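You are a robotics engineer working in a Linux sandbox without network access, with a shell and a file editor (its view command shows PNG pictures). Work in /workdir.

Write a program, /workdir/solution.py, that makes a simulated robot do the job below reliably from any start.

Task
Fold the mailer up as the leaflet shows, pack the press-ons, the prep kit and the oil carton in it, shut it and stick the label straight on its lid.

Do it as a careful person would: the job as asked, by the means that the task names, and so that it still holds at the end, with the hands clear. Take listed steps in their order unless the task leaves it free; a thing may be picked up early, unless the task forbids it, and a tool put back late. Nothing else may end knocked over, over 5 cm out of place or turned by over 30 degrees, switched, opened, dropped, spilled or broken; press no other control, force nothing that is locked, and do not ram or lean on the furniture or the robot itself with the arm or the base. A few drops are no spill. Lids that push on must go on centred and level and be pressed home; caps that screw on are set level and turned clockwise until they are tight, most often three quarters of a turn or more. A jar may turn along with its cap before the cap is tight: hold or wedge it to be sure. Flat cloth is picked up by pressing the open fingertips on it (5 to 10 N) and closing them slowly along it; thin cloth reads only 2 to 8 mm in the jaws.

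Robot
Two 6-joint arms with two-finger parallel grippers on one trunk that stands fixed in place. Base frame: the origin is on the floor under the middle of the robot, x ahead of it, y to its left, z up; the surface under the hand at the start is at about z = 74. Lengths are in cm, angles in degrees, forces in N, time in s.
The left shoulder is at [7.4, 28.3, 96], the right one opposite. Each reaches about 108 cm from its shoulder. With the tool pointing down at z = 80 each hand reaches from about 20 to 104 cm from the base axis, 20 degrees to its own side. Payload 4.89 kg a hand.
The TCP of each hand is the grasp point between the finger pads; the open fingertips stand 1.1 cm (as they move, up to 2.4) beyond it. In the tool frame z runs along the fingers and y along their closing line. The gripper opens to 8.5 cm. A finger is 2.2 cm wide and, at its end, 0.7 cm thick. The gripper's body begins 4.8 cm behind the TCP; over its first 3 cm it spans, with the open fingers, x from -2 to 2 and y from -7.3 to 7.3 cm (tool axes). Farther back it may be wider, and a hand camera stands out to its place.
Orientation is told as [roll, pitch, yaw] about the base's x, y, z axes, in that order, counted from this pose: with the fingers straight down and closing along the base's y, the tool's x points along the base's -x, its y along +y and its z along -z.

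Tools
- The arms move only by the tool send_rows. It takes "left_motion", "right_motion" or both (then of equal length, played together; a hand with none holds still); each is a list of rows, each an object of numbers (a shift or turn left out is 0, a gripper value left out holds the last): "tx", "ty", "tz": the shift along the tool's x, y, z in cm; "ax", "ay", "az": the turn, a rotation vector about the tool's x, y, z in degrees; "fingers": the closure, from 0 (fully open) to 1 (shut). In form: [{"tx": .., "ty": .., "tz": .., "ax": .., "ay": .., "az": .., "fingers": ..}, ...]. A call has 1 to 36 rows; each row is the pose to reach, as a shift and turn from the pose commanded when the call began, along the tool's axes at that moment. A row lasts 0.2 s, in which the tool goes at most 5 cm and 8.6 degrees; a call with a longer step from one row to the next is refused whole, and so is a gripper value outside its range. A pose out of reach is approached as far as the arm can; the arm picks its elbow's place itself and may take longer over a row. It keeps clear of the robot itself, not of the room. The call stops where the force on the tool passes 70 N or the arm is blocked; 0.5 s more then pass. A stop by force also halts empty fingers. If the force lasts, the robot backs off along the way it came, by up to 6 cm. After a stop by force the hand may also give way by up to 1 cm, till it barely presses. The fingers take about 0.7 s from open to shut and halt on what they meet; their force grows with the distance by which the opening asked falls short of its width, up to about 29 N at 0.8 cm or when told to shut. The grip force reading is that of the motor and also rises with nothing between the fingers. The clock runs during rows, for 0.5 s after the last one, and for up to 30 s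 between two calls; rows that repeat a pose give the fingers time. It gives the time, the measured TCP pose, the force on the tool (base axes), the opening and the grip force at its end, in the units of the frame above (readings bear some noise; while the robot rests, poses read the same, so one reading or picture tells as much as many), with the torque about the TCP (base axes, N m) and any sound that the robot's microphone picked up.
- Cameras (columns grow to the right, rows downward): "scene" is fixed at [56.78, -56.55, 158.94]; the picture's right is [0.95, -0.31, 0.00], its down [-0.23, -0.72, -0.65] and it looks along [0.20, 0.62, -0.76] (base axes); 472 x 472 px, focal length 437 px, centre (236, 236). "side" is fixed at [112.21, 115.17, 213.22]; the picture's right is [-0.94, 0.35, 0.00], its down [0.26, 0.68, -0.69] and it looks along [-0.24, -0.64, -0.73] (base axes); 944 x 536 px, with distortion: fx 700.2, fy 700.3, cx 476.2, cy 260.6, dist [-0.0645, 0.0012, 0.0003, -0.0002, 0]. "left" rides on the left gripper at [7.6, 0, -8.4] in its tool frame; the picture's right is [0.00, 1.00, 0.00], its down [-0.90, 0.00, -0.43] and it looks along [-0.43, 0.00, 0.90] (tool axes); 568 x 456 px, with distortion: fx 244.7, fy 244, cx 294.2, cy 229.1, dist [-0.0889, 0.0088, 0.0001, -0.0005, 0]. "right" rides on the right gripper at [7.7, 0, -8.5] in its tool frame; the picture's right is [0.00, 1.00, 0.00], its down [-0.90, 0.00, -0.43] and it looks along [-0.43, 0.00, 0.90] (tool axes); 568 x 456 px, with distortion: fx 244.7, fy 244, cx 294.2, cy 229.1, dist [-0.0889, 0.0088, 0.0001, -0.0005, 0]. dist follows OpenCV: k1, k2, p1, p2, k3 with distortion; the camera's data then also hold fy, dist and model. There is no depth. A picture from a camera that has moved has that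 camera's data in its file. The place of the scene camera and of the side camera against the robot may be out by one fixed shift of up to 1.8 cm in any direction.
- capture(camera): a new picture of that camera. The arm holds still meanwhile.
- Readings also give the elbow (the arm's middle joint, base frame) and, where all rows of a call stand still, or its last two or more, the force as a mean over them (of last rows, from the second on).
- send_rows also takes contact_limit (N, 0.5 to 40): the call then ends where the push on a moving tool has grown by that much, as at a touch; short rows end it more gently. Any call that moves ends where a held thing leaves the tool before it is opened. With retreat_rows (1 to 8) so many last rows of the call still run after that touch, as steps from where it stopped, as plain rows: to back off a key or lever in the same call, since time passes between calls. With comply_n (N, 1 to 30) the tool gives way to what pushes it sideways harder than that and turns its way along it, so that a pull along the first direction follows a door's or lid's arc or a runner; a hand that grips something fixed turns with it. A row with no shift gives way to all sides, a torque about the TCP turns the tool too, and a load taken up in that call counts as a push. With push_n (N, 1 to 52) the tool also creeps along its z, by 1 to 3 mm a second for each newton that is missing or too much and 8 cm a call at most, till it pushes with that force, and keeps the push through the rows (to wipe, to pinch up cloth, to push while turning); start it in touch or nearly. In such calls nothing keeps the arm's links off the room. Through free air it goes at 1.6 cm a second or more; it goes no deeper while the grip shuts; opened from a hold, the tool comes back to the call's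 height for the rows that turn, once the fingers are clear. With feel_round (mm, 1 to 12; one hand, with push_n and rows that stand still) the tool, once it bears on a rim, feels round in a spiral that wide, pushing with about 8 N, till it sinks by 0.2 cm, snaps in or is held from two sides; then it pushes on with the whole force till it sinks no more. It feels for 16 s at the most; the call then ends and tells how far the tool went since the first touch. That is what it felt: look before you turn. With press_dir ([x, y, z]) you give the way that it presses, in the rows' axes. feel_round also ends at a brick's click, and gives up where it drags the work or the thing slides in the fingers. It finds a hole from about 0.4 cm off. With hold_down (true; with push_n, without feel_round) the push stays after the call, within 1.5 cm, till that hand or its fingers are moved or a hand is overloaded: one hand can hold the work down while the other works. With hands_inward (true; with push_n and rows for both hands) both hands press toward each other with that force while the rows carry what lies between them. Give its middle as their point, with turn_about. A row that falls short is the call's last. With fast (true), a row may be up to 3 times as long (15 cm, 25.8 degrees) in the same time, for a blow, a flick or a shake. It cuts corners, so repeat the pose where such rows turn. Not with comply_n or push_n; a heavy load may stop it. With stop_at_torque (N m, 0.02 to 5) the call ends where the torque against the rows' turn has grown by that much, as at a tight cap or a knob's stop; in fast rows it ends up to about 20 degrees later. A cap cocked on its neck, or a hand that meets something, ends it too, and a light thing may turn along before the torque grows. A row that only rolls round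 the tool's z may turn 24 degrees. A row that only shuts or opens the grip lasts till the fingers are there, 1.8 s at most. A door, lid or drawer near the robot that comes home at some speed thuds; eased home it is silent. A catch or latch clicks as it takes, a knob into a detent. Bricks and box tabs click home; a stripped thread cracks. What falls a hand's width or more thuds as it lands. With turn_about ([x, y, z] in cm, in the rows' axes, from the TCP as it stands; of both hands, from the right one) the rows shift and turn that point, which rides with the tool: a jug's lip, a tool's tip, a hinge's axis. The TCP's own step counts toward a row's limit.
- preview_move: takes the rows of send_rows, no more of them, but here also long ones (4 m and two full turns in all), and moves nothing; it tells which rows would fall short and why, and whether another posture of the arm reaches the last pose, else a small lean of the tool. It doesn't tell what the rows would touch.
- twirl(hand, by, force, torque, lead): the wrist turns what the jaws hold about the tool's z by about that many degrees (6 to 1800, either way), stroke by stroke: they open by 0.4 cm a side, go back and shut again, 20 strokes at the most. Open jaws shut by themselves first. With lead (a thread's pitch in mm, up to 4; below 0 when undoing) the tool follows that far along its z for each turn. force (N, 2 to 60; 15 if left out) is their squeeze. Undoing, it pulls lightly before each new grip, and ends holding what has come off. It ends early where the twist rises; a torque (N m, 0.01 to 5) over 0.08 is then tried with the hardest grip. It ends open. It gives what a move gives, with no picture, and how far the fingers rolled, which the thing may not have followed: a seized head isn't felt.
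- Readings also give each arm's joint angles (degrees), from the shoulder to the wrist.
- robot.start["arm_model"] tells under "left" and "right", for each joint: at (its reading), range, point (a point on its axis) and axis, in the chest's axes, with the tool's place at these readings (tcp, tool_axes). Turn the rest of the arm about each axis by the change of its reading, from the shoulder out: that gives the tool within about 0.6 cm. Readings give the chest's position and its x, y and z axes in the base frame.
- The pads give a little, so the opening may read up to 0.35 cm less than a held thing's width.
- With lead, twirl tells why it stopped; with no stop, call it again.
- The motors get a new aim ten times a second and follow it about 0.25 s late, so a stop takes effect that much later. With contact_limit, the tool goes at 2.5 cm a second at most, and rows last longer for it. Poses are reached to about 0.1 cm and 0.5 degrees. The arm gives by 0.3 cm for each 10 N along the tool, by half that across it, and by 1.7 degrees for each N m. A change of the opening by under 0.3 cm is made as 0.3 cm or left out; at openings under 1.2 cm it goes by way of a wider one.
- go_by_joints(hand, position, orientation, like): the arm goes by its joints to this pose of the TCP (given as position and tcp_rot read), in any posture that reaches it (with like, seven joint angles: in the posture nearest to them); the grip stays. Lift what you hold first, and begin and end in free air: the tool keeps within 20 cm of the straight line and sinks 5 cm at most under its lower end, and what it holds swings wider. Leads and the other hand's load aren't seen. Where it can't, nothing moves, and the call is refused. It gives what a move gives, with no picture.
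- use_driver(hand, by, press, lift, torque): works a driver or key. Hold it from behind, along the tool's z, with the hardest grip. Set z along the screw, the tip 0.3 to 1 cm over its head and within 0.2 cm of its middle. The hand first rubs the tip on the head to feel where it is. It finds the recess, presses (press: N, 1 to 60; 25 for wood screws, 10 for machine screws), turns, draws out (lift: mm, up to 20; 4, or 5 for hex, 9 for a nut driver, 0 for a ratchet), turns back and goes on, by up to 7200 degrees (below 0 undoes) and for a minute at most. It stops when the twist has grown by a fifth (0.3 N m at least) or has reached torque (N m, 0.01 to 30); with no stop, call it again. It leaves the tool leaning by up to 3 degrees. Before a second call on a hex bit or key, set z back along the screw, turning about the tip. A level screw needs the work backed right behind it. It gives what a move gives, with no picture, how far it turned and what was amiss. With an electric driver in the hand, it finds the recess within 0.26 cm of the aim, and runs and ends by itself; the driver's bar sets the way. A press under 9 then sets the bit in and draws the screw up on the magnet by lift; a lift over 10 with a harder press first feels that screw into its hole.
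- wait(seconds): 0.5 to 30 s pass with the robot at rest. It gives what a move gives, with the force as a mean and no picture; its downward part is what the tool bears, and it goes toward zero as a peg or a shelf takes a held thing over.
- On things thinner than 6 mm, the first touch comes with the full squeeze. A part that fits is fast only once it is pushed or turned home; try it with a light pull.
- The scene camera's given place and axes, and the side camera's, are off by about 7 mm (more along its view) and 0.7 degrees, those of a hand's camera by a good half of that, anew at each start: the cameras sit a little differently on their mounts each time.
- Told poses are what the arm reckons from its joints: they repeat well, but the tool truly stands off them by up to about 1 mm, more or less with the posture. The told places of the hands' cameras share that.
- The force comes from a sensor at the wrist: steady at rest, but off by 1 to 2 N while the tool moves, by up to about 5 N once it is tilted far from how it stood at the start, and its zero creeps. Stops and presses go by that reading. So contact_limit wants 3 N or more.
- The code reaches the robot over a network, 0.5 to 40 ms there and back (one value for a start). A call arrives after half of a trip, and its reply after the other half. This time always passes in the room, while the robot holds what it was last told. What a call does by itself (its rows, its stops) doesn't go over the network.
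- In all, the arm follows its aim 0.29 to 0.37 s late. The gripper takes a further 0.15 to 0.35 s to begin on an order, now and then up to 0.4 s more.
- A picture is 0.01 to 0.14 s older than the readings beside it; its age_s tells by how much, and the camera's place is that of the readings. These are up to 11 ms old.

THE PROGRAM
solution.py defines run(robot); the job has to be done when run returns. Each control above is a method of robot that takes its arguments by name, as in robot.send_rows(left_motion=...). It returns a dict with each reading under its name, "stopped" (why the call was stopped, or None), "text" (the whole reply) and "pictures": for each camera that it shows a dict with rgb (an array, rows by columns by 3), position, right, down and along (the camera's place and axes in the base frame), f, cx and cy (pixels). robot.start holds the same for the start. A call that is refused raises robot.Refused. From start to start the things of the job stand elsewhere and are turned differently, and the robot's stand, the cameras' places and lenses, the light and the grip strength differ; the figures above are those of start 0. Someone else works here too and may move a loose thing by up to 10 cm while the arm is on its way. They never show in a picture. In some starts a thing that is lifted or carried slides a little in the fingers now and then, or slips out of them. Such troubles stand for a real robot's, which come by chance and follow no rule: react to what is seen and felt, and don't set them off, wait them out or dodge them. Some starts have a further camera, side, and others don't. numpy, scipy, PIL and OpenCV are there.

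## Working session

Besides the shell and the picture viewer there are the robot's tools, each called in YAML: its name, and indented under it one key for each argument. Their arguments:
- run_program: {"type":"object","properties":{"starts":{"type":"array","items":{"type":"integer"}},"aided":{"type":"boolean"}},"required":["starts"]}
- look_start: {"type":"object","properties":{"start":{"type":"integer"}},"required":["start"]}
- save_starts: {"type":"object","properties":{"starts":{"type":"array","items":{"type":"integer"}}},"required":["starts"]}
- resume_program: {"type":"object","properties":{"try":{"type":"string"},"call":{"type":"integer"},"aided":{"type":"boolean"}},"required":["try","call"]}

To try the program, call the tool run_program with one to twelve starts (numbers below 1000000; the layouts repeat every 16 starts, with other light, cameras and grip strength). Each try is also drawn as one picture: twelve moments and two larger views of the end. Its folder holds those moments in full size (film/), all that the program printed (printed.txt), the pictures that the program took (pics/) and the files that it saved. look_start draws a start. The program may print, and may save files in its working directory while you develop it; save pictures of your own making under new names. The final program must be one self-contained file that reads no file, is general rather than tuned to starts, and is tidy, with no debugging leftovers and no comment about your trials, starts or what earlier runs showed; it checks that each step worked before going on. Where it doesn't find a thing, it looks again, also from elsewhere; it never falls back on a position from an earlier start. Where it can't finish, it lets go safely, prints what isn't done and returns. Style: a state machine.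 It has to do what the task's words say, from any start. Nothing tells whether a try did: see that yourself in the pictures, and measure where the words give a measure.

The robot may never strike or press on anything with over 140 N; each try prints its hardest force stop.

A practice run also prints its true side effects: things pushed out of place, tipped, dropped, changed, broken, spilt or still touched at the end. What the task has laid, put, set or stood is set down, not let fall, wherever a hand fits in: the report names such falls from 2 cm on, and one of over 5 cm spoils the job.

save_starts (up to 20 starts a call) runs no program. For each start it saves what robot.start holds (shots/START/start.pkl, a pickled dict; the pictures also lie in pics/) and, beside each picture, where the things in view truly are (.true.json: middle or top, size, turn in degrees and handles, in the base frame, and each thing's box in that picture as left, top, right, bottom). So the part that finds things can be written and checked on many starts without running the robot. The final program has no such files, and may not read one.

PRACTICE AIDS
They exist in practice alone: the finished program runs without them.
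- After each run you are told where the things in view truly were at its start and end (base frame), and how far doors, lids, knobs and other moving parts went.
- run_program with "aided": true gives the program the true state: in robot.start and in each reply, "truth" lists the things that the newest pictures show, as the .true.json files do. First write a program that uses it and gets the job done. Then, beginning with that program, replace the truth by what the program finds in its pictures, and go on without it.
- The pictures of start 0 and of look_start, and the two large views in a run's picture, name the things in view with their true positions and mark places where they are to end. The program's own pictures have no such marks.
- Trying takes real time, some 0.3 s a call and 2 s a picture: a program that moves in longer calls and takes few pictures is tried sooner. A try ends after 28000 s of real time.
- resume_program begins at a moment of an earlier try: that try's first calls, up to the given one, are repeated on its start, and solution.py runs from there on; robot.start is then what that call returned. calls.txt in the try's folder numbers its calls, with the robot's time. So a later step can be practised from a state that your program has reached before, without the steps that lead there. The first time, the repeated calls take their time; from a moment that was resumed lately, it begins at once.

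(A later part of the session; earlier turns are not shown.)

```bash
cd /workdir && cp v/final_b.py solution.py && cat src/c_fold.py
```

```text
# ---------------------------------------------------------------- folding
# `side` is -1 for the mailer's left, where the left hand works, and 1 for its right;
# `end` is -1 for its front and 1 for its back.

PIVOT = vec(0, 5, 0)
FLAT_BLANK = np.vstack([cover(corners, 4.0) for corners in OUTLINES.values()])
FOLLOWING = 0.6  # the share of the fingers' way that the dragged blank makes
DRAG_SPOTS = [(0, -9), (0, 9), (0, 18), (0, 26.5), (12.5, 0), (-12.5, 0), (19.5, 0), (-19.5, 0)]


def wall_up(end, angle):
    """The way up along a wall that is folded by this angle."""
    return vec(0, end * cos(angle), sin(angle))


def wall_out(end, angle):
    return vec(0, end * sin(angle), -cos(angle))


def wall_point(end, angle, x, up):
    return vec(x, end * FLOOR_Y, BOARD / 2) + up * wall_up(end, angle)


def from_side(side, lean):
    """Tool axes for a hand that leans out to this side, its camera to the front."""
    return axes(leaning(lean, 90 - 90 * side), -Y)


def against(point, out, R):
    """Shut fingers whose tips touch a panel's face at `point` of its middle plane; `out` is the face's normal."""
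    pose = Pose(point, R)
    return pose.moved(out * (BOARD / 2 + pose.reach(out)))


def on_card(pose):
    return pose.moved(Z * (TABLE + BOARD + pose.reach(Z) - pose.tip[2]))


def come_down(H, hand, rest, force=4.0):
    """Lowers the fingertips on what should bear them at the pose `rest`."""
    H.travel(hand, rest.moved(1.0 * Z), 14)
    if not H.touch(hand, rest.moved(-1.0 * Z), force):
        raise Failure(f"the {hand} hand met nothing to press on")


def pin(H, hand, pose, force):
    come_down(H, hand, on_card(pose))
    H.hold_down(hand, force)


def plan_turn(box, goal, obstacles):
    """The frames by which the flat blank gets to the goal with the least brushing against other things."""
    start, end = (vec(*frame.point(PIVOT)[:2], frame.yaw) for frame in (box, goal))
    short, ways = wrap(goal.yaw - box.yaw), []
    for turn in (short, short - 360 * np.sign(short)):
        change = vec(*(end - start)[:2], turn)
        for stages in ([(1, 1, 1)], [(1, 1, 0), (0, 0, 1)], [(0, 1, 0), (1, 0, 0), (0, 0, 1)],
                       [(1, 0, 0), (0, 1, 0), (0, 0, 1)], [(0, 1, 0), (1, 0, 1)]):
            way = [start]
            for part in change * stages:
                n = int(np.ceil(max(np.linalg.norm(part[:2]) / 2.0, abs(part[2]) / 6.0)))
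                way += [way[-1] + part * i / n for i in range(1, n + 1)]
            way = [Frame(*values).shifted(*-PIVOT[:2]) for values in way]
            brushing = sum(max(0.0, 1.5 - gap(frame.spheres(FLAT_BLANK), obstacles)) for frame in way)
            ways.append((brushing + 0.3 * len(way), way))
    return min(ways, key=lambda option: option[0])[1]


def drag(H, way, near_edge):
    """Presses both hands on the flat blank and draws it along as much of the way as they can follow."""
    tracks = {}
    for hand, s in SIDE.items():
        R, around = axes(leaning(30, 115 * s), Z), np.vstack([H.obstacles["feeder"], H.obstacles["leaflet"]])
        for spot in DRAG_SPOTS:
            tracks[hand, spot] = []
            for frame in way:
                pose = on_card(Pose(frame.point([*spot, 0]), R))
                if pose.tip[0] < near_edge + 3 or reach_margin(hand, pose) < 6 or H.clearance(hand, pose, around) < 2:
                    break
                tracks[hand, spot].append(pose)
    options = []
    for a, b in itertools.permutations(DRAG_SPOTS, 2):
        apart = [left.tip[1] - right.tip[1] for left, right in zip(tracks["left", a], tracks["right", b])]
        count = next((i for i, distance in enumerate(apart) if distance < 15), len(apart))
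        if count > 1 and np.hypot(*np.subtract(a, b)) > 20:
            options.append((count, min(apart[:count]), {"left": a, "right": b}))
    if not options:
        raise Failure("the hands can't both reach the blank")
    count, _, spots = max(options, key=lambda option: option[:2])
    for hand in SIDE:
        come_down(H, hand, tracks[hand, spots[hand]][0])
    ways = {hand: tracks[hand, spots[hand]][:count] for hand in SIDE}
    ways = {hand: [pose.moved(H.aim[hand].tip - way[0].tip) for pose in way] for hand, way in ways.items()}
    down = [float(v) for v in H.aim["left"].R.T @ -Z]
    H.move_both({hand: way[0] for hand, way in ways.items()}, stay=3, push_n=12, press_dir=down)
    ways = {hand: [pose.moved(H.aim[hand].tip - way[0].tip) for pose in way] for hand, way in ways.items()}
    H.move_both(ways, step=1.0, push_n=12, press_dir=down)
    say(H, f'dragged {count}/{len(way)} {spots}', None, 'lr')  #D
    H.move_both({hand: H.aim[hand].moved(3 * Z) for hand in SIDE}, step=1.5)
    return way[int(FOLLOWING * count)]


def raise_front_wall(H, box, angle):
    """Bends the front wall up from `angle` and well past upright, so that it springs back to stand.

    While it is flat it has to jut out over the table's edge, for the fingers to get below its cut edge.
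    """
    x, ramp_axes, R = 3.5, axes(leaning(20, -90), -Y), axes(-Z, -Y)
    at_edge = Pose(wall_point(-1, angle, x, WALL) + ramp_axes @ vec(1.1, 0, 2.2), ramp_axes)
    pin(H, "left", box.pose(Pose([2, 3, 0], axes(leaning(45, 150), Z))), 26)
    H.travel("right", box.pose(at_edge.moved(vec(0, -2, 3.5))), 14)
    if H.touch("right", box.pose(at_edge.moved(-2 * Y)), 6.0, 0.5):
        raise Failure("the fingers can't get below the front wall's edge")
    if not H.touch("right", box.pose(at_edge.moved(1.0 * Y))):
        raise Failure("the fingers missed the front wall's edge")
    say(H, 'edge', box, 'r', 'fw')  #D
    for low in np.arange(angle, 45, 10):
        shift = box.R @ (WALL * (wall_up(-1, low + 10) - wall_up(-1, low)))
        H.push("right", -box.R @ wall_up(-1, low), 10, H.aim["right"].moved(shift), step=0.2)
        say(H, 'edge up', box, 'r', 'fw')  #D
    way = [against(wall_point(-1, a, x, (4.6 if a == 90 else 4.2) - sin(a - 90)), wall_out(-1, a), R)
           for a in range(90, 131, 10)]
    H.move("right", [box.pose(pose) for pose in way], step=0.6, stay=25)
    say(H, 'over', box, 'r', 'fw lfe rfe')  #D
    H.glide("right", box.pose(way[1]), box.pose(Pose([x, -11, 5.5], R)), step=1.5)
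    H.lift("left", 3)


def wall_pinch(x, angle, lean, camera):
    """Fingers astride the front wall, leaning along it by `lean`, the camera to the side `camera`."""
    up = wall_up(-1, angle)
    return Pose(wall_point(-1, angle, x, 3.7), axes(-cos(lean) * up - sin(lean) * X, camera * X), 3.0)


def take_card(H, hand, pose):
    """Comes astride a panel and pinches it."""
    H.travel(hand, pose.back(5.5), 14)
    if H.touch(hand, pose, 8.0, 0.5):
        raise Failure(f"the {hand} hand ran into something instead of coming astride the card")
    if not 0.12 < H.grip(hand, 0) < 0.6:
        raise Failure(f"the {hand} hand has no card between its fingers")


def leave_card(H, hand):
    H.grip(hand, 2.5)
    H.withdraw(hand, 6)


def slide(H, hand, box, goal, pinch):
    """Slides the mailer over the table by its pinched front wall."""
    held, turn = pinch.opened(0), wrap(goal.yaw - box.yaw)
    shares = np.linspace(0, 1, 2 + int(abs(turn) / 10))
    way = [Frame(*(box.origin + u * (goal.origin - box.origin))[:2], box.yaw + u * turn) for u in shares]
    H.move(hand, [frame.pose(held.moved(0.5 * Z)) for frame in way] + [goal.pose(held)], step=1.5, turn=5)


def rolled(pinch, side, angle, span):
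    """The pinch that lifts this side of the mailer by rolling it about its other end, `span` from the middle."""
    return pinch.opened(0).turned(-side * angle * Y, vec(-side * span, 0, 0))


def pin_right_side(H, box):
    pin(H, "right", box.pose(Pose([18.0, -1.0, 0], axes(leaning(45, 0), Z), 5.0)), 30)


def raise_back_wall(H, box, front):
    """Gets a finger under the tuck and swings the lid up, which folds the back wall."""
    R, pinch = from_side(-1, 55), wall_pinch(2.5, front, 20, -1)

    def behind_tuck(angles):
        return [box.pose(Pose(wall_point(1, a, -7.7, 19.6) + 1.25 * wall_out(1, a), R).back(-2.1)) for a in angles]

    take_card(H, "right", box.pose(pinch))
    H.move("right", box.pose(rolled(pinch, -1, 11, 23)), step=1.0)
    H.travel("left", box.pose(Pose([-10.6, 25.4, 1.4], R)), 14)
    H.move("left", box.pose(Pose([-5.6, 25.4, 1.4], R)), step=1.5)
    H.move("right", box.pose(rolled(pinch, -1, 1, 23)), step=1.0)
    leave_card(H, "right")
    pin(H, "right", box.pose(Pose([-2, 0, 0], from_side(1, 35))), 25)
    say(H, 'pinned', box, 'lr')  #D
    H.move("left", behind_tuck(np.linspace(14, 78, 10)), step=1.2, stay=10)
    H.move("left", behind_tuck(np.linspace(70, 35, 5)), step=2.0)
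    H.lift("right", 3)
    H.withdraw("right", 10)
    pin_right_side(H, box)
    H.move("left", behind_tuck(np.linspace(40, 126, 14)), step=1.5, stay=25)
    say(H, 'stage2', box, 'l')  #D
    H.move("left", behind_tuck(np.linspace(120, 60, 7)), step=2.0)
    H.withdraw("left", 12)


def overfold_back_wall(H, box, start):
    """Presses the leaning back wall far over while the right hand pins the blank, so that it stays upright."""
    def behind(angle):
        up, out = wall_up(1, angle), wall_out(1, angle)
        along = X - np.interp(angle, [70, 150], [0.55, 0.1]) * up - np.interp(angle, [70, 150], [0.32, 0.8]) * out
        return box.pose(against(wall_point(1, angle, -6.0, 4.6), out, axes(along, out)))

    aside = box.R @ (-11 * X)
    H.travel("left", behind(start).moved(aside), 14)
    H.move("left", behind(start), step=2.0)
    H.move("left", [behind(a) for a in np.linspace(start, 162, 12)], step=0.6, turn=6, stay=25)
    say(H, 'overfold', box, 'l')  #D
    H.move("left", [behind(a) for a in np.linspace(162, 76, 9)], step=1.5)
    H.glide("left", H.aim["left"].moved(aside))
    H.lift("right", 3)
    H.withdraw("right", 8)


def steady_front_wall(H, hand, box, angle):
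    """Pinches the front wall on the hand's own side and holds it upright. Gives that pinch."""
    s = SIDE[hand]
    take_card(H, hand, box.pose(wall_pinch(-4.5 * s, angle, -35 * s, s)))
    pinch = wall_pinch(-4.5 * s, 90, -35 * s, s).opened(0)
    H.move(hand, box.pose(pinch), step=0.6, turn=4)
    return pinch


def behind_flap(side, end, wall, x, up, angle):
    """A fingertip behind a flap that is folded by `angle` and hinged `x` out and `up` on a wall folded by `wall`."""
    along = side * cos(angle) * X - sin(angle) * wall_out(end, wall)
    out = side * sin(angle) * X + cos(angle) * wall_out(end, wall)
    return against(wall_point(end, wall, side * x, up) + 3.8 * along, out, from_side(side, 55))


def fold_flap(H, hand, box, end, wall, x, up):
    """Swings an ear or a wing far in with one fingertip, so that it springs back to a right angle."""
    def behind(angles):
        return [box.pose(behind_flap(-SIDE[hand], end, wall, x, up, angle)) for angle in angles]

    start = behind([0])[0].moved(2.6 * end * box.R[:, 1])
    H.travel(hand, start.back(6), 12)
    H.move(hand, start, step=2.0)
    H.move(hand, behind(np.linspace(0, 158, 16)), step=0.8, stay=25)
    say(H, 'flap', box, hand[0])  #D
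    H.move(hand, behind(np.linspace(140, 65, 6)), step=1.5)
    H.withdraw(hand, 8)


def beside_panel(side):
    """Fingertips on the table next to the flat side panel's end."""
    return Pose([side * 25.0, -0.5, 1.0], from_side(side, 50))


def astride_side(side, inner, outer, z, lean=0):
    """Fingers astride a side wall, at these distances from the mailer's middle."""
    return Pose([side * (inner + outer) / 2, -0.5 + lean / 14, z], axes(leaning(lean, -90), -Y), outer - inner)


def roll_side(H, hand, box, pinch, span):
    """Raises a side panel from below and rolls it over the ears, while the other hand holds the front wall."""
    holder, side = OTHER[hand], -SIDE[hand]
    out = side * X

    def rising(angle):
        along, under = cos(angle) * out + sin(angle) * Z, sin(angle) * out - cos(angle) * Z
        return against(vec(side * FLOOR_X, -0.5, BOARD / 2) + 11.8 * along, under, from_side(side, 50))

    def rolling(angle, lean, width):
        along, face = cos(angle) * Z - sin(angle) * out, sin(angle) * Z + cos(angle) * out
        crease = vec(side * np.interp(angle, [0, 60], [9.33, 8.8]), -0.5, 6.75)
        finger = against(crease + np.interp(angle, [0, 90], [5.0, 4.2]) * along, face, from_side(side, lean))
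        return Pose(finger.tip + (width / 2) * (cos(lean) * out - sin(lean) * Z), finger.R, width)

    H.move(holder, box.pose(rolled(pinch, side, np.degrees(4.0 / (23 + span)), span)), step=1.0)
    H.travel(hand, box.pose(beside_panel(side)), 12)
    H.move(hand, box.pose(beside_panel(side).moved(-4 * out)), step=1.5)
    H.move(holder, box.pose(pinch), step=1.0)
    H.move(hand, [box.pose(rising(a)) for a in (15, 30, 45, 60, 70, 80, 90)], step=1.2)
    say(H, 'rise', box, hand[0])  #D
    way = [rolling(*p) for p in ((15, 42, 0), (30, 34, 1.5), (45, 25, 3), (60, 16, 4.5), (75, 8, 5.5), (90, 0, 5.5))]
    H.move(hand, [box.pose(pose) for pose in way], step=0.6, turn=4)


def catch_side(H, hand, box):
    """Takes up a rolled side panel that has sprung back: one finger rights it, the other rolls it again."""
    side = -SIDE[hand]

    def spanning(x, z, lean, width):
        between = [side * (x - width / 2 * cos(lean)), -0.5, z + width / 2 * sin(lean)]
        return box.pose(Pose(between, from_side(side, lean), width))

    H.travel(hand, spanning(19, 3.5, 50, 8.3), 14)
    H.move(hand, [spanning(*p) for p in ((14, 3.5, 50, 8.3), (9.7, 5, 45, 8), (9.8, 5.5, 20, 6))], step=0.6, turn=4)


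def lock_side(H, hand, box):
    """Squeezes the rolled side wall together and presses it down. Tells whether its tabs clicked into the floor."""
    side, clicks = -SIDE[hand], H.clicks
    way = [(5.0, 10.3, 5.6), (5.4, 9.8, 4.6), (5.7, 9.6, 3.4, 15), (5.8, 9.6, 2.1, 32)]
    H.move(hand, [box.pose(astride_side(side, *values)) for values in way], step=0.6, turn=4, stay=2)
    say(H, 'roll', box, hand[0])  #D
    for attempt in range(3):
        for inner, outer, z in ((6.8, 9.6, 1.8), (7.7, 9.6, 1.8), (9.1, 9.1, 2.0 + 0.4 * attempt)):
            H.move(hand, box.pose(astride_side(side, inner, outer, z, 32)), step=0.1, stay=4)
        say(H, 'closed', box, hand[0], 'riw rwt row liw lwt low')  #D
        if H.width(hand) < 0.6:
            raise Failure(f"the {hand} side wall isn't between the fingers")
        if H.width(hand) < 1.2:
            H.push(hand, -Z, 42, stay=10)
            H.push(hand, -Z, 34, H.aim[hand].opened(1.7), stay=10)
            say(H, 'press', box, hand[0], 'riw rwt row liw lwt low')  #D
        H.move(hand, box.pose(astride_side(side, 7.5, 10.5, 2.4, 32)), step=0.3, stay=3)
        if H.clicks >= clicks + 2:
            break
    H.withdraw(hand, 7)
    return H.clicks >= clicks + 2
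```

```bash
cd /workdir && cat src/f_job.py
```

```text
# ---------------------------------------------------------------- the job

ATTEMPTS = 5
EARS = {hand: [f"{hand} front ear", f"{hand} back ear"] for hand in SIDE}
SIDE_WALL = {hand: [f"{hand} outer", f"{hand} top", f"{hand} inner"] for hand in SIDE}


def apart(a, b):
    return float(np.linalg.norm(a.origin - b.origin))


def askew(a, b, period=360.0):
    return abs(wrap(a.yaw - b.yaw, period))


class Job:
    """What is known of the work, and one method for each state; each gives the name of the next state."""

    def __init__(self, robot):
        self.hands = Hands(robot)
        self.mounts = {hand: np.zeros(6) for hand in SIDE}
        self.table = self.leaflet = self.label = self.box = self.bench = self.carried = None
        self.folds, self.goods = dict.fromkeys(BLANK, 0.0), {}
        self.locked, self.packed, self.dropped = [], [], []

    # -- looking

    def view(self, hand):
        return View(hand, self.hands.robot.capture(camera=hand)["pictures"][hand], self.mounts)

    def overview(self, x, y, lean=0.0):
        """Pictures of the table by both hands from high up."""
        for hand, s in SIDE.items():
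            self.hands.travel(hand, Pose([x, s * y, TABLE + 40], axes(leaning(lean, 180), -X), OPEN), 30)
        return [self.view(hand) for hand in SIDE]

    def overviews(self, shift=0.0):
        near = self.table[0]
        return self.overview(near + 14, 26 + shift) + self.overview(min(near + 36, 86) - shift / 2, 22 + shift, 8)

    def seek(self, what, find, views=()):
        """Looks for something in the pictures at hand, then in new ones from several places."""
        for views in itertools.chain([views], map(self.overviews, (0, 12, 24))):
            found = find(views) if views else None
            if found:
                return found
        raise Failure(f"the {what} can't be found")

    def free_table(self):
        """The cells of the table that aren't under the leaflet or the mailer's floor."""
        under = self.leaflet.local(np.dstack([GRID, GRID[..., :1]]))
        hidden = (under[..., 1] > -1) & (np.abs(under[..., 0]) < 23 + under[..., 1])
        return on_table(self.table, 1) & ~hidden & ~within(self.box, 7.5)

    def note_box(self, box, **folds):
        self.box = box
        self.folds.update(folds)
        self.hands.obstacles["mailer"] = mailer_spheres(box, self.folds)

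    def note_good(self, name, place):
        self.goods[name] = place
        self.hands.obstacles[name] = good_spheres(name, place)

    def note_label(self, label):
        self.label = label
        self.hands.obstacles["feeder"] = feeder_spheres(label)

    def seek_good(self, name, views=()):
        allowed, dropped = self.free_table() & ~within(self.label, 9), name in self.dropped
        self.note_good(name, self.seek(name, lambda views: find_good(views, name, allowed, dropped), views))

    def seek_label(self, views=()):
        self.note_label(self.seek("label", lambda views: find_label(views, self.free_table()), views))

    def look(self, *creases, also=()):
        """Finds the mailer anew, and the angles of these creases, with the help of further pictures. Gives them all."""
        walls, ears = [name for name in creases if "ear" not in name], [name for name in creases if "ear" in name]
        for attempt in range(3):
            bench = Frame(min(self.box.origin[0], 76), self.box.origin[1], -90)
            for hand, s in SIDE.items():
                self.hands.travel(hand, bench.pose(Pose([-s * 16.5, 4, 28], from_side(-s, 40), 3.0)), 14)
            views = [*also, *(self.view(hand) for hand in SIDE)]
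            found = find_mailer(views, self.box, self.folds, walls, 0.55 - 0.05 * attempt)
            if found is None:
                dump(self, 'lost', 2, creases=creases); print('   LOST', LAST['quality'])  #D
                found = search_mailer(views, self.folds, walls)
            found = found or self.seek("mailer", lambda views: search_mailer(views, self.folds, walls))
            self.note_box(found[0], **found[1])
            if apart(self.box, bench) < 6 or self.box.origin[0] > 76:
                break
        self.note_box(self.box, **{ear: find_ear(views, self.box, self.folds, ear) for ear in ears})
        seen(self, views, creases)  #D
        return views

    # -- making room

    def choose_bench(self):
        """The place to work at: within reach of both hands, with room for the right one beside the feeder."""
        H, x, feeder = self.hands, np.clip(self.table[0] + 17, 60, 65), self.hands.obstacles["feeder"]
        poses = [behind_flap(1, end, 90, EAR_X, 2.0, 0).moved(5 * end * Y).back(6) for end in (-1, 1)]
        poses.append(beside_panel(1))
        for y in np.arange(0, 20):
            bench = Frame(x, y, -90)
            circle = vec([*Frame(self.table[0] + 17, y, -90).point(PIVOT), 26.5])
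            if gap(circle, feeder) > 0 and min(H.clearance("right", bench.pose(pose), feeder) for pose in poses) > 2:
                break
        return bench

    def flat_place(self):
        """Where the flat blank's front wall juts out over the table's edge."""
        return Frame(self.table[0] + 8.7, self.bench.origin[1], -90)

    def open_place(self):
        """Where the back wall is raised: as near the bench as the leaflet lets the flat lid lie."""
        return Frame(min(self.table[0] + 17, self.bench.origin[0]), self.bench.origin[1], -90)

    def lies_ready(self):
        x, y, turn = self.box.values - self.flat_place().values
        return abs(x) < 1.7 and abs(y) < 3 and abs(turn) < 6

    def turning_way(self):
        """The way for the dragging fingers, which near its end goes beyond the goal since the blank lags."""
        goal, obstacles = self.flat_place(), self.hands.obstacles
        if askew(self.box, goal) < 30:
            beyond = np.clip((goal.values - self.box.values) * (0.9 / FOLLOWING - 1), vec(-3, -3, -12), vec(3, 3, 12))
            goal = Frame(*goal.values + beyond)
        return plan_turn(self.box, goal, np.vstack([obstacles["feeder"], obstacles["leaflet"]]))

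    def work_space(self):
        """Spheres over all that the mailer and the left hand will sweep near the table."""
        frames = self.turning_way()[::2] + [self.flat_place(), self.open_place(), self.bench]
        hand = [(x, y, 0, 1.5) for x in (-29, -24, -18) for y in range(-12, 32, 3)]
        hand += [(x, -0.5, 0, 1.5) for x in (-32, -35, -38)]
        return np.vstack([frame.spheres(FLAT_BLANK) for frame in frames] + [self.bench.spheres(vec(*hand))])

    def parking_place(self, name, space):
        """The nearest place for one of the goods that is out of the work's way and apart from the others."""
        H, (near, _, left), now = self.hands, self.table, self.goods[name]
        others = np.vstack([H.obstacles[other] for other in self.goods if other != name])
        places = [Frame(x, y, yaw) for x in np.arange(near + 5, 96, 2) for y in np.arange(left - 5, 15, -2)
                  for yaw in (now.yaw, 0, 90, 180, -90)]
        places.sort(key=lambda place: apart(place, now) + askew(place, now) / 6)
        for margin in (3.0, 1.5):
            for place in places:
                balls = good_spheres(name, place)
                if (balls[:, 0].min() > near + 3 and balls[:, 1].max() < left - 3 and gap(balls, others) > margin + 1.5
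                        and gap(balls, space) > margin and grasp_room(H, name, place) > margin / 2):
                    return place
        raise Failure(f"there is no room to put the {name} aside")

    def fetch(self, name):
        """Looks at one of the goods from above and picks it up. Gives the hand's tilt."""
        H = self.hands
        if H.load["left"] is not None:
            raise Failure("the left hand isn't free")
        for _ in range(5):
            expected, tilt = handiest(H, name, self.goods[name])
            H.travel("left", expected.pose(over_good(tilt)), 13)
            place = find_good([self.view("left")], name, within(expected, 14) & self.free_table(), name in self.dropped)
            if place is None:
                dump(self, 'nogood', 1, name=name); print('NOT SEEN', name)  #D
                self.seek_good(name)
                continue
            place = place if askew(place, expected) < 90 else place.shifted(0, 0, 180)
            self.note_good(name, place)
            if apart(place, expected) < 2.5 and askew(place, expected) < 20:
                seen_good(self, name); print('   tilt', tilt) if tilt != UPRIGHT else 0  #D
                self.carried = name, tilt
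                pick(H, name, place, tilt)
                return tilt
            print('MOVED', name, np.round(expected.values), np.round(place.values))  #D
        raise Failure(f"the {name} can't be picked up")

    def put_aside(self, place):
        """Sets what the left hand carries down on the table."""
        H, (name, (_, pitch)) = self.hands, self.carried
        set_down(H, name, place.pose(grasp(name, (0, pitch))), 2.5)
        self.note_good(name, place)

    def bring(self, goal, distance=3.0):
        """Slides the mailer to the goal by its front wall, if it stands far from there."""
        for _ in range(3):
            if apart(self.box, goal) < distance and askew(self.box, goal) < 7:
                return
            pinch = wall_pinch(2.5, self.folds["front"], 20, -1)
            take_card(self.hands, "right", self.box.pose(pinch))
            slide(self.hands, "right", self.box, goal, pinch)
            self.note_box(goal)
            leave_card(self.hands, "right")
            self.look(*(["lid"] if self.locked else ["front", "back"]))
        raise Failure("the mailer doesn't follow the hand")

    def release(self, hand, for_good):
        """Frees a hand, setting down what it carries; the label is kept unless the job is given up for good."""
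        H = self.hands
        H.settle(hand)
        if hand == "left" and H.load[hand] is not None:
            name = self.carried[0]
            if H.width(hand) > GOODS[name][1] - 0.6:
                return self.put_aside(self.goods[name])
            self.note_good(name, Frame(*H.aim[hand].tip[:2], heading(H.aim[hand].R[:, 0])))
            self.dropped.append(name)
            H.load[hand] = None
        if H.load[hand] is None and H.aim[hand].tip[2] < TABLE + 26:
            H.move(hand, H.aim[hand].moved(0.4 * Z).opened(np.clip(H.width(hand) + 1, 2.5, OPEN)), stay=3)
            H.withdraw(hand, 7)
        elif H.load[hand] is not None and for_good:
            return_label(H, self.label)

    def let_go(self, for_good):
        """Frees both hands after a failed step."""
        for hand in SIDE:
            for _ in range(2):
                try:
                    self.release(hand, for_good)
                    break
                except Failure as failure:
                    print(f"letting go: {failure}")

    # -- the states

    def survey(self):
        H = self.hands
        for x, y in ((54, 30), (66, 20), (48, 40)):
            views = self.overview(x, y)
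            self.table = find_table(views)
            if self.table:
                break
        else:
            raise Failure("the table can't be found")
        views += self.overviews()
        box = self.seek("flat mailer", find_blank, views)
        middle, close = box.point(PIVOT), []
        for hand, s in SIDE.items():
            for lean, camera in ((20, s * Y), (0, -s * Y)):
                H.travel(hand, Pose(middle + vec(-3, 9 * s, 32), axes(leaning(lean, 90 * s), camera), OPEN), 32)
                close.append(self.view(hand))
            H.travel(hand, Pose([middle[0] - 8, middle[1] + 38 * s, TABLE + 32], DOWN, OPEN), 32)
        box = calibrate(views + close, box, self.mounts)
        if box is None:
            dump(self, 'nocal', 10)  #D
            raise Failure("the pictures of the flat mailer don't agree")
        self.note_box(box)
        self.leaflet = self.seek("leaflet", lambda views: find_leaflet(views, self.table), views)
        H.obstacles["leaflet"] = cover(leaflet_face(self.leaflet.shifted(0, 1))[0], 2.5, 1.3)
        self.seek_label(views)
        for name in GOODS:
            self.seek_good(name, views)
        self.bench = self.choose_bench()
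        seen_all(self, views + close)  #D
        return "make room"

    def make_room(self):
        """Moves the goods out of the way of the folding."""
        H, space, before = self.hands, self.work_space(), self.box
        while in_the_way := [name for name, place in self.goods.items() if gap(good_spheres(name, place), space) < 1]:
            name = max(in_the_way, key=lambda name: grasp_room(H, name, handiest(H, name, self.goods[name])[0]))
            self.fetch(name)
            self.put_aside(self.parking_place(name, space))
        self.look()
        return "turn blank" if apart(self.box, before) < 2 and askew(self.box, before) < 5 else "make room"

    def turn_blank(self):
        """Turns the flat blank till its front wall faces the robot."""
        for _ in range(9):
            if self.lies_ready():
                return "front wall"
            self.note_box(drag(self.hands, self.turning_way(), self.table[0]))
            self.look()
        raise Failure("the blank doesn't follow the fingers")

    def front_wall(self):
        if self.folds["front"] < 25 and not self.lies_ready():
            return "make room"
        if self.folds["front"] < 66:
            raise_front_wall(self.hands, self.box, self.folds["front"])
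            self.note_box(self.box, front=76)
            self.look("front")
        if self.folds["front"] < 66:
            raise Failure("the front wall doesn't stand")
        return "back wall"

    def back_wall(self):
        H = self.hands
        if self.folds["back"] < 72:
            self.bring(self.open_place())
            if self.folds["back"] < 45:
                raise_back_wall(H, self.box, self.folds["front"])
                self.note_box(self.box, back=67)
            else:
                pin_right_side(H, self.box)
            overfold_back_wall(H, self.box, self.folds["back"] - 6)
            self.note_box(self.box, back=86)
            self.look("front", "back", "lid")
        if self.folds["back"] < 72:
            raise Failure("the back wall doesn't stand")
        return "ears"

    def ears(self):
        H = self.hands
        for hand in SIDE:
            if any(self.folds[ear] < 70 for ear in EARS[hand]):
                self.bring(self.bench)
                steady_front_wall(H, OTHER[hand], self.box, self.folds["front"])
                for ear, end, wall in zip(EARS[hand], (-1, 1), (90, self.folds["back"] - 3)):
                    if self.folds[ear] < 70:
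                        fold_flap(H, hand, self.box, end, wall, EAR_X, 2.0)
                        self.note_box(self.box, **{ear: 88})
                leave_card(H, OTHER[hand])
                self.look("front", "back", *EARS[hand])
                if any(self.folds[ear] < 70 for ear in EARS[hand]):
                    raise Failure(f"a {hand} ear doesn't stay folded")
        return "left side"

    def side_wall(self, hand):
        """Rolls a side wall and locks it. One that stands by itself is locked already and gives no more clicks."""
        H, (outer, top, inner) = self.hands, (self.folds[name] for name in SIDE_WALL[hand])
        self.bring(self.bench)
        pinch = steady_front_wall(H, OTHER[hand], self.box, self.folds["front"])
        if top + inner < 50:
            roll_side(H, hand, self.box, pinch, 9.5 if self.locked else 23)
        else:
            catch_side(H, hand, self.box)
        self.note_box(self.box, front=90, back=90, **dict.fromkeys(SIDE_WALL[hand], 90))
        if not lock_side(H, hand, self.box) and (outer < 78 or top + inner < 150):
            raise Failure(f"the {hand} side wall's tabs don't click home")
        self.locked.append(hand)
        leave_card(H, OTHER[hand])

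    def left_side(self):
        if "left" not in self.locked:
            self.side_wall("left")
        self.look("lid")
        return "right side"

    def right_side(self):
        if "right" not in self.locked:
            self.side_wall("right")
        self.look("lid")
        return "pack"

    def pack(self):
        for name in [name for name in GOODS if name not in self.packed]:
            if not self.has_fallen_in(name):
                self.stow(name)
                views, (x, y, z) = self.look("lid"), STOWED[name][0]
                score, _ = match_good(views, name, within(self.box.shifted(x, y), 3.5), z)
                print(f'  score {score:.2f}', end=''); self.packed.append(name); seen_good(self, name); self.packed.pop()  #D
                if score < 0.35:
                    raise Failure(f"the {name} isn't to be seen at its place in the mailer")
            self.packed.append(name)
        return "wings"

    def make_way(self, name):
        """Brings the mailer to the bench, or as far right of it as the hand needs to take a thing close by."""
        self.bring(self.bench.shifted(np.clip(24 - apart(self.goods[name], self.bench), 0, 11), 0), 4.0)

    def stow(self, name):
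        H = self.hands
        self.make_way(name)
        if self.fetch(name) != UPRIGHT:
            self.put_aside(self.parking_place(name, H.obstacles["mailer"] + vec(0, 0, 0, 9)))
            self.fetch(name)
        stowed = self.box.pose(stowed_pose(name))
        beside = self.box.point(vec(-22, 0, 0)) + vec(0, 0, H.aim["left"].tip[2] - TABLE + 1)
        H.travel("left", Pose(beside, stowed.R), 2.5)
        H.travel("left", stowed.moved(8.5 * Z), 8)
        seen_held(self, name)  #D
        set_down(H, name, stowed, 7.5, 0.7 * self.box.R[:, 1] if name == "press-ons" else None)
        self.goods[name] = Frame(*stowed.tip[:2], heading(stowed.R[:, 0]))

    def has_fallen_in(self, name):
        """Tells whether a thing that was lost near the mailer is in it. One that fell by the wall is moved off it."""
        H = self.hands
        if apart(self.goods[name], self.box) > 20:
            return False
        elsewhere = self.free_table() & ~within(self.label, 9) & ~within(self.box, 19)
        if place := find_good(self.overviews(), name, elsewhere):
            self.note_good(name, place)
            self.look("lid")
            return False
        pile = sum(GOODS[good][2] for good in [*self.packed, name])
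        for attempt in range(4):
            box = self.box
            H.travel("left", box.pose(Pose([-1.4, -1, 20], axes(-Z, -X), 3.0)), 28)
            fallen = find_fallen([self.view("left")], name, on_table(self.table, 2.5) & within(box.shifted(-9, 0), 15))
            dump(self, 'fallen', 1, name=name); t = TRUTH.get(name); print('fallen', fallen is not None and (np.round(box.local(fallen).mean(0)[:2], 1), len(fallen) / 4), np.round(self.box.local(t['centre']), 1), round(wrap(t['yaw'] - self.box.yaw)), t['tilt'], t['foot_top_z'], t['fresh'])  #D
            self.look("lid")
            if fallen is None:
                break
            points = box.local(fallen)
            middle, end = points.mean(0), points[np.argmin(points[:, 0])]
            if middle[0] < -FLOOR_X:
                self.note_good(name, box.shifted(*middle[:2], 90))
                self.make_way(name)
                brush(H, box, middle + vec(4.5, 0, 3), -8)
                break
            if end[0] < -FLOOR_X:
                brush(H, box, end + vec(-3, 0, 7.4), -4 - end[0])
            elif attempt == 3 or not tidy(H, box, middle, pile + 1.2, 0.8 - WING_X - end[0]):
                return True
            self.look("lid")
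        return False

    def wings(self):
        H = self.hands
        for hand in SIDE:
            wing = hand + " wing"
            if self.folds[wing] < 78:
                self.bring(self.bench, 4.0)
                steady_lid(H, OTHER[hand], self.box, self.folds["lid"], 0)
                fold_flap(H, hand, self.box, 1, 90, WING_X, 13.6)
                self.note_box(self.box, **{wing: 90})
                leave_card(H, OTHER[hand])
                self.look("lid", wing)
                if self.folds[wing] < 78:
                    raise Failure(f"the {wing} doesn't stay folded")
        return "shut"

    def shut(self):
        H = self.hands
        if self.folds["lid"] < 10:
            self.bring(self.bench, 4.0)
        hold_box(H, self.box)
        if self.folds["tuck"] < 30:
            bend_tuck(H, self.box, self.folds["lid"], self.folds["tuck"])
            self.note_box(self.box, lid=0, tuck=46)
        tuck_in(H, self.box, self.folds["lid"], self.folds["tuck"])
        self.note_box(self.box, lid=90, tuck=90)
        H.lift("right", 1)
        H.withdraw("right", 8)
        self.look("lid", "tuck", also=[self.view("right")])
        if self.folds["lid"] < 84:
            raise Failure("the lid doesn't stay shut")
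        return "take label"

    def take_label(self):
        H = self.hands
        if H.load["right"] is not None:
            return "stick label"
        for _ in range(4):
            expected = self.label
            H.travel("right", over_label(expected), 15)
            self.seek_label([self.view("right")])
            if apart(self.label, expected) < 1.5 and askew(self.label, expected) < 10:
                seen_label(self)  #D
                peel_label(H, self.label)
                return "stick label"
        raise Failure("the label isn't seen at the same place twice")

    def stick(self):
        H = self.hands
        for again, eye in enumerate([(0, 9, 23), (-2, 11, 22)]):
            if again:
                self.look()
            H.travel("right", laying(self.box, LABEL_SLOPE, lift=4), 15)
            H.travel("left", self.box.pose(Pose(eye, axes(leaning(15, 180), -X), 3.0)), 20)
            views = [self.view("left")]
            found, held = find_mailer(views, self.box, self.folds, [], 0.45), find_held_label(views, H.pose("right"))
            seen_label(self, views, held)  #D
            if held is not None and found and apart(found[0], self.box) < 0.8 and askew(found[0], self.box) < 2.5:
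                break
        if held is None:
            H.load["right"] = None
            raise Failure("the label isn't in the fingers")
        H.travel("left", dabbing(self.box, 2.8).moved(self.box.R @ vec(-12, 0, 8)), 14)
        stick_label(H, self.box, held)
        return "check"

    def check(self):
        label = find_stuck_label(self.look("lid"), self.box, LID_TOP)
        seen_label(self); print('  stuck', label and (np.round(self.box.local(label.origin), 2), askew(label, self.box, 180)))  #D
        if label is None:
            raise Failure("the label isn't to be seen on the lid")
        if askew(label, self.box, 180) > 5:
            print(f"The label is askew by {askew(label, self.box, 180):.0f} degrees.")
        return "done"


# each state's method, the creases to look at again when it has failed, and the state to go on with then
STATES = {
    "survey": (Job.survey, None, "survey"),
    "make room": (Job.make_room, [], "make room"),
    "turn blank": (Job.turn_blank, [], "make room"),
    "front wall": (Job.front_wall, ["front"], "front wall"),
    "back wall": (Job.back_wall, ["front", "back", "lid"], "back wall"),
    "ears": (Job.ears, ["front", "back", *EARS["left"], *EARS["right"]], "ears"),
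    "left side": (Job.left_side, ["front", "back", *SIDE_WALL["left"]], "left side"),
    "right side": (Job.right_side, SIDE_WALL["right"], "right side"),
    "pack": (Job.pack, ["lid"], "pack"),
    "wings": (Job.wings, ["lid", "left wing", "right wing"], "wings"),
    "shut": (Job.shut, ["lid", "tuck"], "shut"),
    "take label": (Job.take_label, [], "take label"),
    "stick label": (Job.stick, [], "take label"),
    "check": (Job.check, None, "check"),
}


def run(robot):
    job, state, unsure, failures = Job(robot), "survey", None, collections.Counter()
    job, state, unsure = restore(job, state, unsure)  #D
    while state != "done":
        if not checkpoint(job, state, unsure): return  #D
        step, creases, again = STATES[state]
        try:
            if unsure is not None:
                job.look(*unsure)
            state, unsure = step(job), None
        except (Failure, ValueError, cv2.error) as failure:
            print(f"{state}: {failure}")
            if not isinstance(failure, Failure): import traceback; print(traceback.format_exc())  #D
            say(job.hands, 'failed', job.box, 'lr'); snap(job.hands, 'scene', 'left', 'right')  #D
            if STRICT: return  #D
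            failures[state] += 1
            job.let_go(for_good=failures[state] >= ATTEMPTS)
            if failures[state] >= ATTEMPTS:
                print("Not done:", ", ".join(list(STATES)[list(STATES).index(state):]))
                return
            state, unsure = again, creases
    print("The mailer is folded, packed, shut and labelled.")
```

```bash
cd /workdir && cat src/b_hands.py && cat src/a_model.py && cat dev/mk.py && cat dev/ends.py && ls runs | tail -30
```

```text
# ---------------------------------------------------------------- moving the hands

class Failure(Exception):
    """A step could not be done."""


class Hands:
    """Both arms: keeps the poses last asked for, the latest readings and what has to be kept clear of."""

    def __init__(self, robot):
        self.robot, self.state = robot, robot.start
        self.aim = {hand: self.pose(hand) for hand in SIDE}
        self.load = {hand: None for hand in SIDE}
        self.obstacles = {}
        self.clicks = 0

    def read(self, reply):
        self.state = reply
        self.clicks += " ".join(re.findall(r"heard:[^.\n]*", reply["text"])).count("click")
        return reply

    def width(self, hand):
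        return float(np.clip(self.state[hand + "_width"], 0, OPEN))

    def pose(self, hand):
        R = Rotation.from_euler("xyz", self.state[hand + "_tcp_rot"], degrees=True).as_matrix() @ DOWN
        width = self.width(hand)
        return Pose(np.array(self.state[hand + "_position"]) + R[:, 2] * tip_length(width), R, width)

    def settle(self, hand):
        """Takes the measured pose as the one asked for."""
        now, width = self.pose(hand), self.aim[hand].width
        self.aim[hand] = Pose(now.tcp + now.R[:, 2] * tip_length(width), now.R, width)

    def move(self, hand, way, **options):
        return self.move_both({hand: way}, **options)

    def move_both(self, ways, step=3.0, turn=7.8, stay=0, **options):
        """Goes through the poses, at most `step` cm and `turn` degrees a row. Tells whether a touch ended it."""
        ways = {hand: [way] if isinstance(way, Pose) else list(way) for hand, way in ways.items()}
        rows, last = [], {hand: self.aim[hand] for hand in ways}
        for i in range(max(map(len, ways.values()))):
            goal = {hand: way[min(i, len(way) - 1)] for hand, way in ways.items()}
            n = max(1, *(int(np.ceil(max(np.linalg.norm(goal[h].tcp - last[h].tcp) / step,
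                                         np.linalg.norm(rotvec(last[h].R.T @ goal[h].R)) / turn) - 1e-6))
                         for h in ways))
            rows += [{hand: blend(last[hand], goal[hand], j / n) for hand in ways} for j in range(1, n + 1)]
            last = goal
        rows += rows[-1:] * stay
        while rows:
            part = rows[:36]
            motions = {hand + "_motion": [self._row(hand, row[hand]) for row in part] for hand in ways}
            try:
                reply = self.read(self.robot.send_rows(**motions, **options))
            except self.robot.Refused as refusal:
                raise Failure(str(refusal)) from refusal
            stopped = reply["stopped"] or " ".join(re.findall(r"\w+ hand out of reach.*", reply["text"]))
            number = re.search(r"in row (\d+)", stopped)
            count = min(int(number.group(1)), len(part)) if number else len(part)
            self.aim.update(part[count - 1])
            if stopped or "push_n" in options:
                for hand in ways:
                    self.settle(hand)
            if "as was asked" in stopped:
                return True
            if stopped and ("left the tool" not in stopped or any(self.load[hand] is not None for hand in ways)):
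                raise Failure(stopped)
            rows = rows[count:]
            if stopped and rows:
                return self.move_both({hand: [row[hand] for row in rows] for hand in ways}, step, turn, **options)
        return False

    def _row(self, hand, pose):
        start = self.aim[hand]
        closure = np.clip(1 - pose.width / OPEN, 0, 1)
        values = [*start.R.T @ (pose.tcp - start.tcp), *rotvec(start.R.T @ pose.R), closure]
        return dict(zip(("tx", "ty", "tz", "ax", "ay", "az", "fingers"), map(float, values)))

    def glide(self, hand, *poses, step=4.5):
        """A move through free air."""
        way, last = [], self.aim[hand]
        for pose in poses:
            way += sweep(hand, last, pose)
            last = pose
        self.move(hand, way, step=step)
        self.settle(hand)

    def clearance(self, hand, pose, obstacles):
        body = spheres(hand, pose)
        if self.load[hand] is not None:
            load = self.load[hand]
            body = np.vstack([body, np.c_[pose.tip + load[:, :3] @ pose.R.T, load[:, 3]]])
        return gap(body, obstacles)

    def surroundings(self, hand, without=()):
        things = [balls for name, balls in self.obstacles.items() if name not in without]
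        return np.vstack([spheres(OTHER[hand], self.aim[OTHER[hand]]), *things])

    def route(self, hand, goal, height):
        """The lowest and shortest way to the goal, by way of `height` over the table, that keeps clear of all."""
        now, around = self.aim[hand], self.surroundings(hand)
        wanted = min(2.0, self.clearance(hand, now, around) - 0.3, self.clearance(hand, goal, around) - 0.3)
        least, best = min(4.0, reach_margin(hand, now) - 1, reach_margin(hand, goal) - 1), None
        for top in TABLE + vec(*sorted({height, 14, 20, 29, 36}, key=lambda h: (h < height, abs(h - height)))):
            a, b = (drawn_in(hand, p.moved(Z * max(0, top - p.tip[2]))) for p in (now, goal))
            turning = [a] + sweep(hand, a, b)
            half = turning[len(turning) // 2]
            near = min(a.tip[0], b.tip[0]) - 10
            corners = [[], [(b.tip[0], a.tip[1])], [(a.tip[0], b.tip[1])], [(near, a.tip[1]), (near, b.tip[1])]]
            for via, R in [(via, R) for via in corners for R in ((half.R, b.R, a.R) if via else (a.R,))]:
                stops = [now, a] + [Pose([x, y, half.tip[2]], R, b.width) for x, y in via] + [b, goal]
                way = [p for first, second in zip(stops, stops[1:]) for p in sweep(hand, first, second)]
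                score = min(min(self.clearance(hand, p, around) - wanted, reach_margin(hand, p) - least) for p in way)
                if score >= 0:
                    return stops[1:]
                if best is None or score > best[0]:
                    best = score, stops[1:]
        print(f'   ROUTE {hand} poor {best[0]:.1f} to {np.round(goal.tip)}')  #D
        return best[1]

    def travel(self, hand, goal, height=12.0):
        goal = goal if self.load[hand] is None else goal.opened(self.aim[hand].width)
        self.glide(hand, *self.route(hand, goal, height))

    def withdraw(self, hand, distance):
        """Backs the hand off along its fingers."""
        self.glide(hand, drawn_in(hand, self.aim[hand].back(distance)), step=2.5)

    def lift(self, hand, distance, step=1.5):
        self.glide(hand, drawn_in(hand, self.aim[hand].moved(distance * Z)), step=step)

    def grip(self, hand, width):
        """Opens or shuts the fingers, keeping their tips at the same depth. Gives the opening reached."""
        goal = self.aim[hand].opened(width)
        n = 1 + int(abs(width - self.aim[hand].width) / 1.5)
        self.move(hand, [blend(self.aim[hand], goal, j / n) for j in range(1, n + 1)], stay=3)
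        return self.width(hand)

    def touch(self, hand, goal, force=4.0, step=0.25):
        """Goes towards the goal till the hand meets something. Tells whether it did."""
        return self.move(hand, goal, step=step, contact_limit=force)

    def push(self, hand, direction, force, way=None, **options):
        aim = self.aim[hand]
        self.move(hand, way or aim, push_n=force, press_dir=[float(v) for v in aim.R.T @ direction], **options)

    def hold_down(self, hand, force):
        self.push(hand, -Z, force, stay=4, hold_down=True)


# ---------------------------------------------------------------- the mailer's shape
# Its frame: x to the right, y to the back, the origin under the middle of its floor.

BOARD = 0.3
FLOOR_X, FLOOR_Y = 9.33, 5.87
WALL, LID, TUCK = 6.5, 11.47, 5.95
EAR_X, WING_X = 9.0, 8.2
LID_Y = FLOOR_Y + WALL
TUCK_Y = LID_Y + LID


def oblong(x0, x1, y0, y1):
    return [(x0, y0), (x1, y0), (x1, y1), (x0, y1)]


def cut_blank():
    """Each panel's parent, a point on its crease, the way it reaches from there, and its flat outline."""
    tuck = [(7.7, TUCK_Y), (7.7, 27.7), (7.1, 29.1), (5.6, TUCK_Y + TUCK)]
    blank = {"floor": (None, (0, 0), Y, oblong(-FLOOR_X, FLOOR_X, -FLOOR_Y, FLOOR_Y)),
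             "front": ("floor", (0, -FLOOR_Y), -Y, oblong(-EAR_X, EAR_X, -LID_Y, -FLOOR_Y)),
             "back": ("floor", (0, FLOOR_Y), Y, oblong(-EAR_X, EAR_X, FLOOR_Y, LID_Y)),
             "lid": ("back", (0, LID_Y), Y, oblong(-WING_X, WING_X, LID_Y, TUCK_Y)),
             "tuck": ("lid", (0, TUCK_Y), Y, tuck + [(-x, y) for x, y in tuck[::-1]])}
    ear = [(EAR_X, 6.15), (14.1, 6.15), (14.5, 6.5), (14.5, 10.55), (12, 11.95), (EAR_X, 12.15)]
    wing = [(WING_X, 12.65), (9.5, 13.05), (11, 14), (12.5, 15.7), (13.75, 17.7), (13.75, 21.3), (WING_X, 23.3)]
    for side, s in (("left", -1), ("right", 1)):
        parts = {"front ear": ("front", EAR_X, [(x, -y) for x, y in ear]), "back ear": ("back", EAR_X, ear),
                 "wing": ("lid", WING_X, wing), "outer": ("floor", FLOOR_X, oblong(FLOOR_X, 15.84, -6.05, 6.05)),
                 "top": (side + " outer", 15.84, oblong(15.84, 16.51, -5.85, 5.85)),
                 "inner": (side + " top", 16.51, [(16.51, -5.65), (22.85, -5.35), (22.85, 5.35), (16.51, 5.65)])}
        for name, (parent, x, outline) in parts.items():
            blank[f"{side} {name}"] = (parent, (s * x, 0), s * X, [(s * x, y) for x, y in outline])
    return blank


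BLANK = cut_blank()
OUTLINES = {name: np.c_[outline, np.full(len(outline), BOARD / 2)] for name, (*_, outline) in BLANK.items()}


def fold(folds):
    """Each panel's turn and shift in the mailer's frame, with the creases at these angles."""
    placed = {}
    for name, (parent, crease, away, _) in BLANK.items():
        R, shift = placed.get(parent, (np.eye(3), np.zeros(3)))
        if folds.get(name):
            turn, at = rot(folds[name] * vec(away[1], -away[0], 0)), vec(*crease, BOARD / 2)
            R, shift = R @ turn, shift + R @ (at - turn @ at)
        placed[name] = R, shift
    return placed


def panels(frame, folds):
    """Each panel's corners in the base frame."""
    return {name: frame.point(OUTLINES[name] @ R.T + shift) for name, (R, shift) in fold(folds).items()}


def cover(corners, spacing=2.0, radius=0.5):
    """Spheres spread over a convex panel."""
    middle, points = corners.mean(0), []
    for a, b in zip(corners, np.roll(corners, -1, 0)):
        rim = np.linspace(a, b, 2 + int(np.linalg.norm(b - a) / spacing))[:-1]
        points += [middle + u * (rim - middle) for u in (1.0, 0.7, 0.35)]
    points = np.vstack(points + [middle])
    return np.c_[points, np.full(len(points), radius)]


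def mailer_spheres(frame, folds):
    points = np.vstack([cover(corners) for corners in panels(frame, folds).values()])
    return points[points[:, 2] > TABLE + 1]
#!/usr/bin/env python3
"""mk.py final | mk.py [from=runs/X/cpNNN.pkl] [until=state] [strict=0] [extra=file]"""
import sys,base64,zlib,py_compile,os
os.chdir('/workdir')
src=''.join(open(f'src/{n}.py').read() for n in 'a_geom a_model a_sight b_hands c_fold d_pack e_shut f_job'.split())
if sys.argv[1:]==['final']:
    src=''.join(l for l in src.splitlines(True) if not l.rstrip().endswith('#D'))
else:
    o=dict(a.split('=',1) for a in sys.argv[1:]); src+=open('dev/aid.py').read()
    if 'from' in o: src+=f"SAVED={base64.b64encode(zlib.compress(open(o['from'],'rb').read()))!r}\n"
    src+=f"UNTIL={o.get('until')!r}\nSTRICT={o.get('strict','1')=='1'}\n"
    if 'extra' in o: src+=open(o['extra']).read()
open('solution.py','w').write(src); py_compile.compile('solution.py',doraise=True)
import sys,glob,cv2,numpy as np
ims=[]
for d in sorted(glob.glob(f'/workdir/runs/{sys.argv[1]}_start*')):
    f=sorted(glob.glob(d+'/pics/*left.png'),key=lambda p:int(p.split('/')[-1].split('_')[0]))[-1]
    im=cv2.imread(f)[20:260,170:450]; im=cv2.resize(im,None,fx=1.15,fy=1.15)
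    cv2.putText(im,d.split('start')[-1],(4,18),0,0.6,(0,255,255),2); ims.append(im)
ims+=[ims[0]*0]*(-len(ims)%4)
cv2.imwrite('/workdir/v/m.png',np.vstack([np.hstack(ims[k:k+4]) for k in range(0,len(ims),4)]))
056_start123
057_start48
058_start48
059_start48
060_start48
061_start48
062_start48
063_start48
064_start48
065_start48
066_start48
067_start208
067_start209
067_start210
067_start211
067_start212
067_start213
067_start214
067_start215
068_start216
068_start217
068_start218
068_start219
068_start220
068_start221
068_start222
068_start223
069_start217
070_start217
071_start217
```

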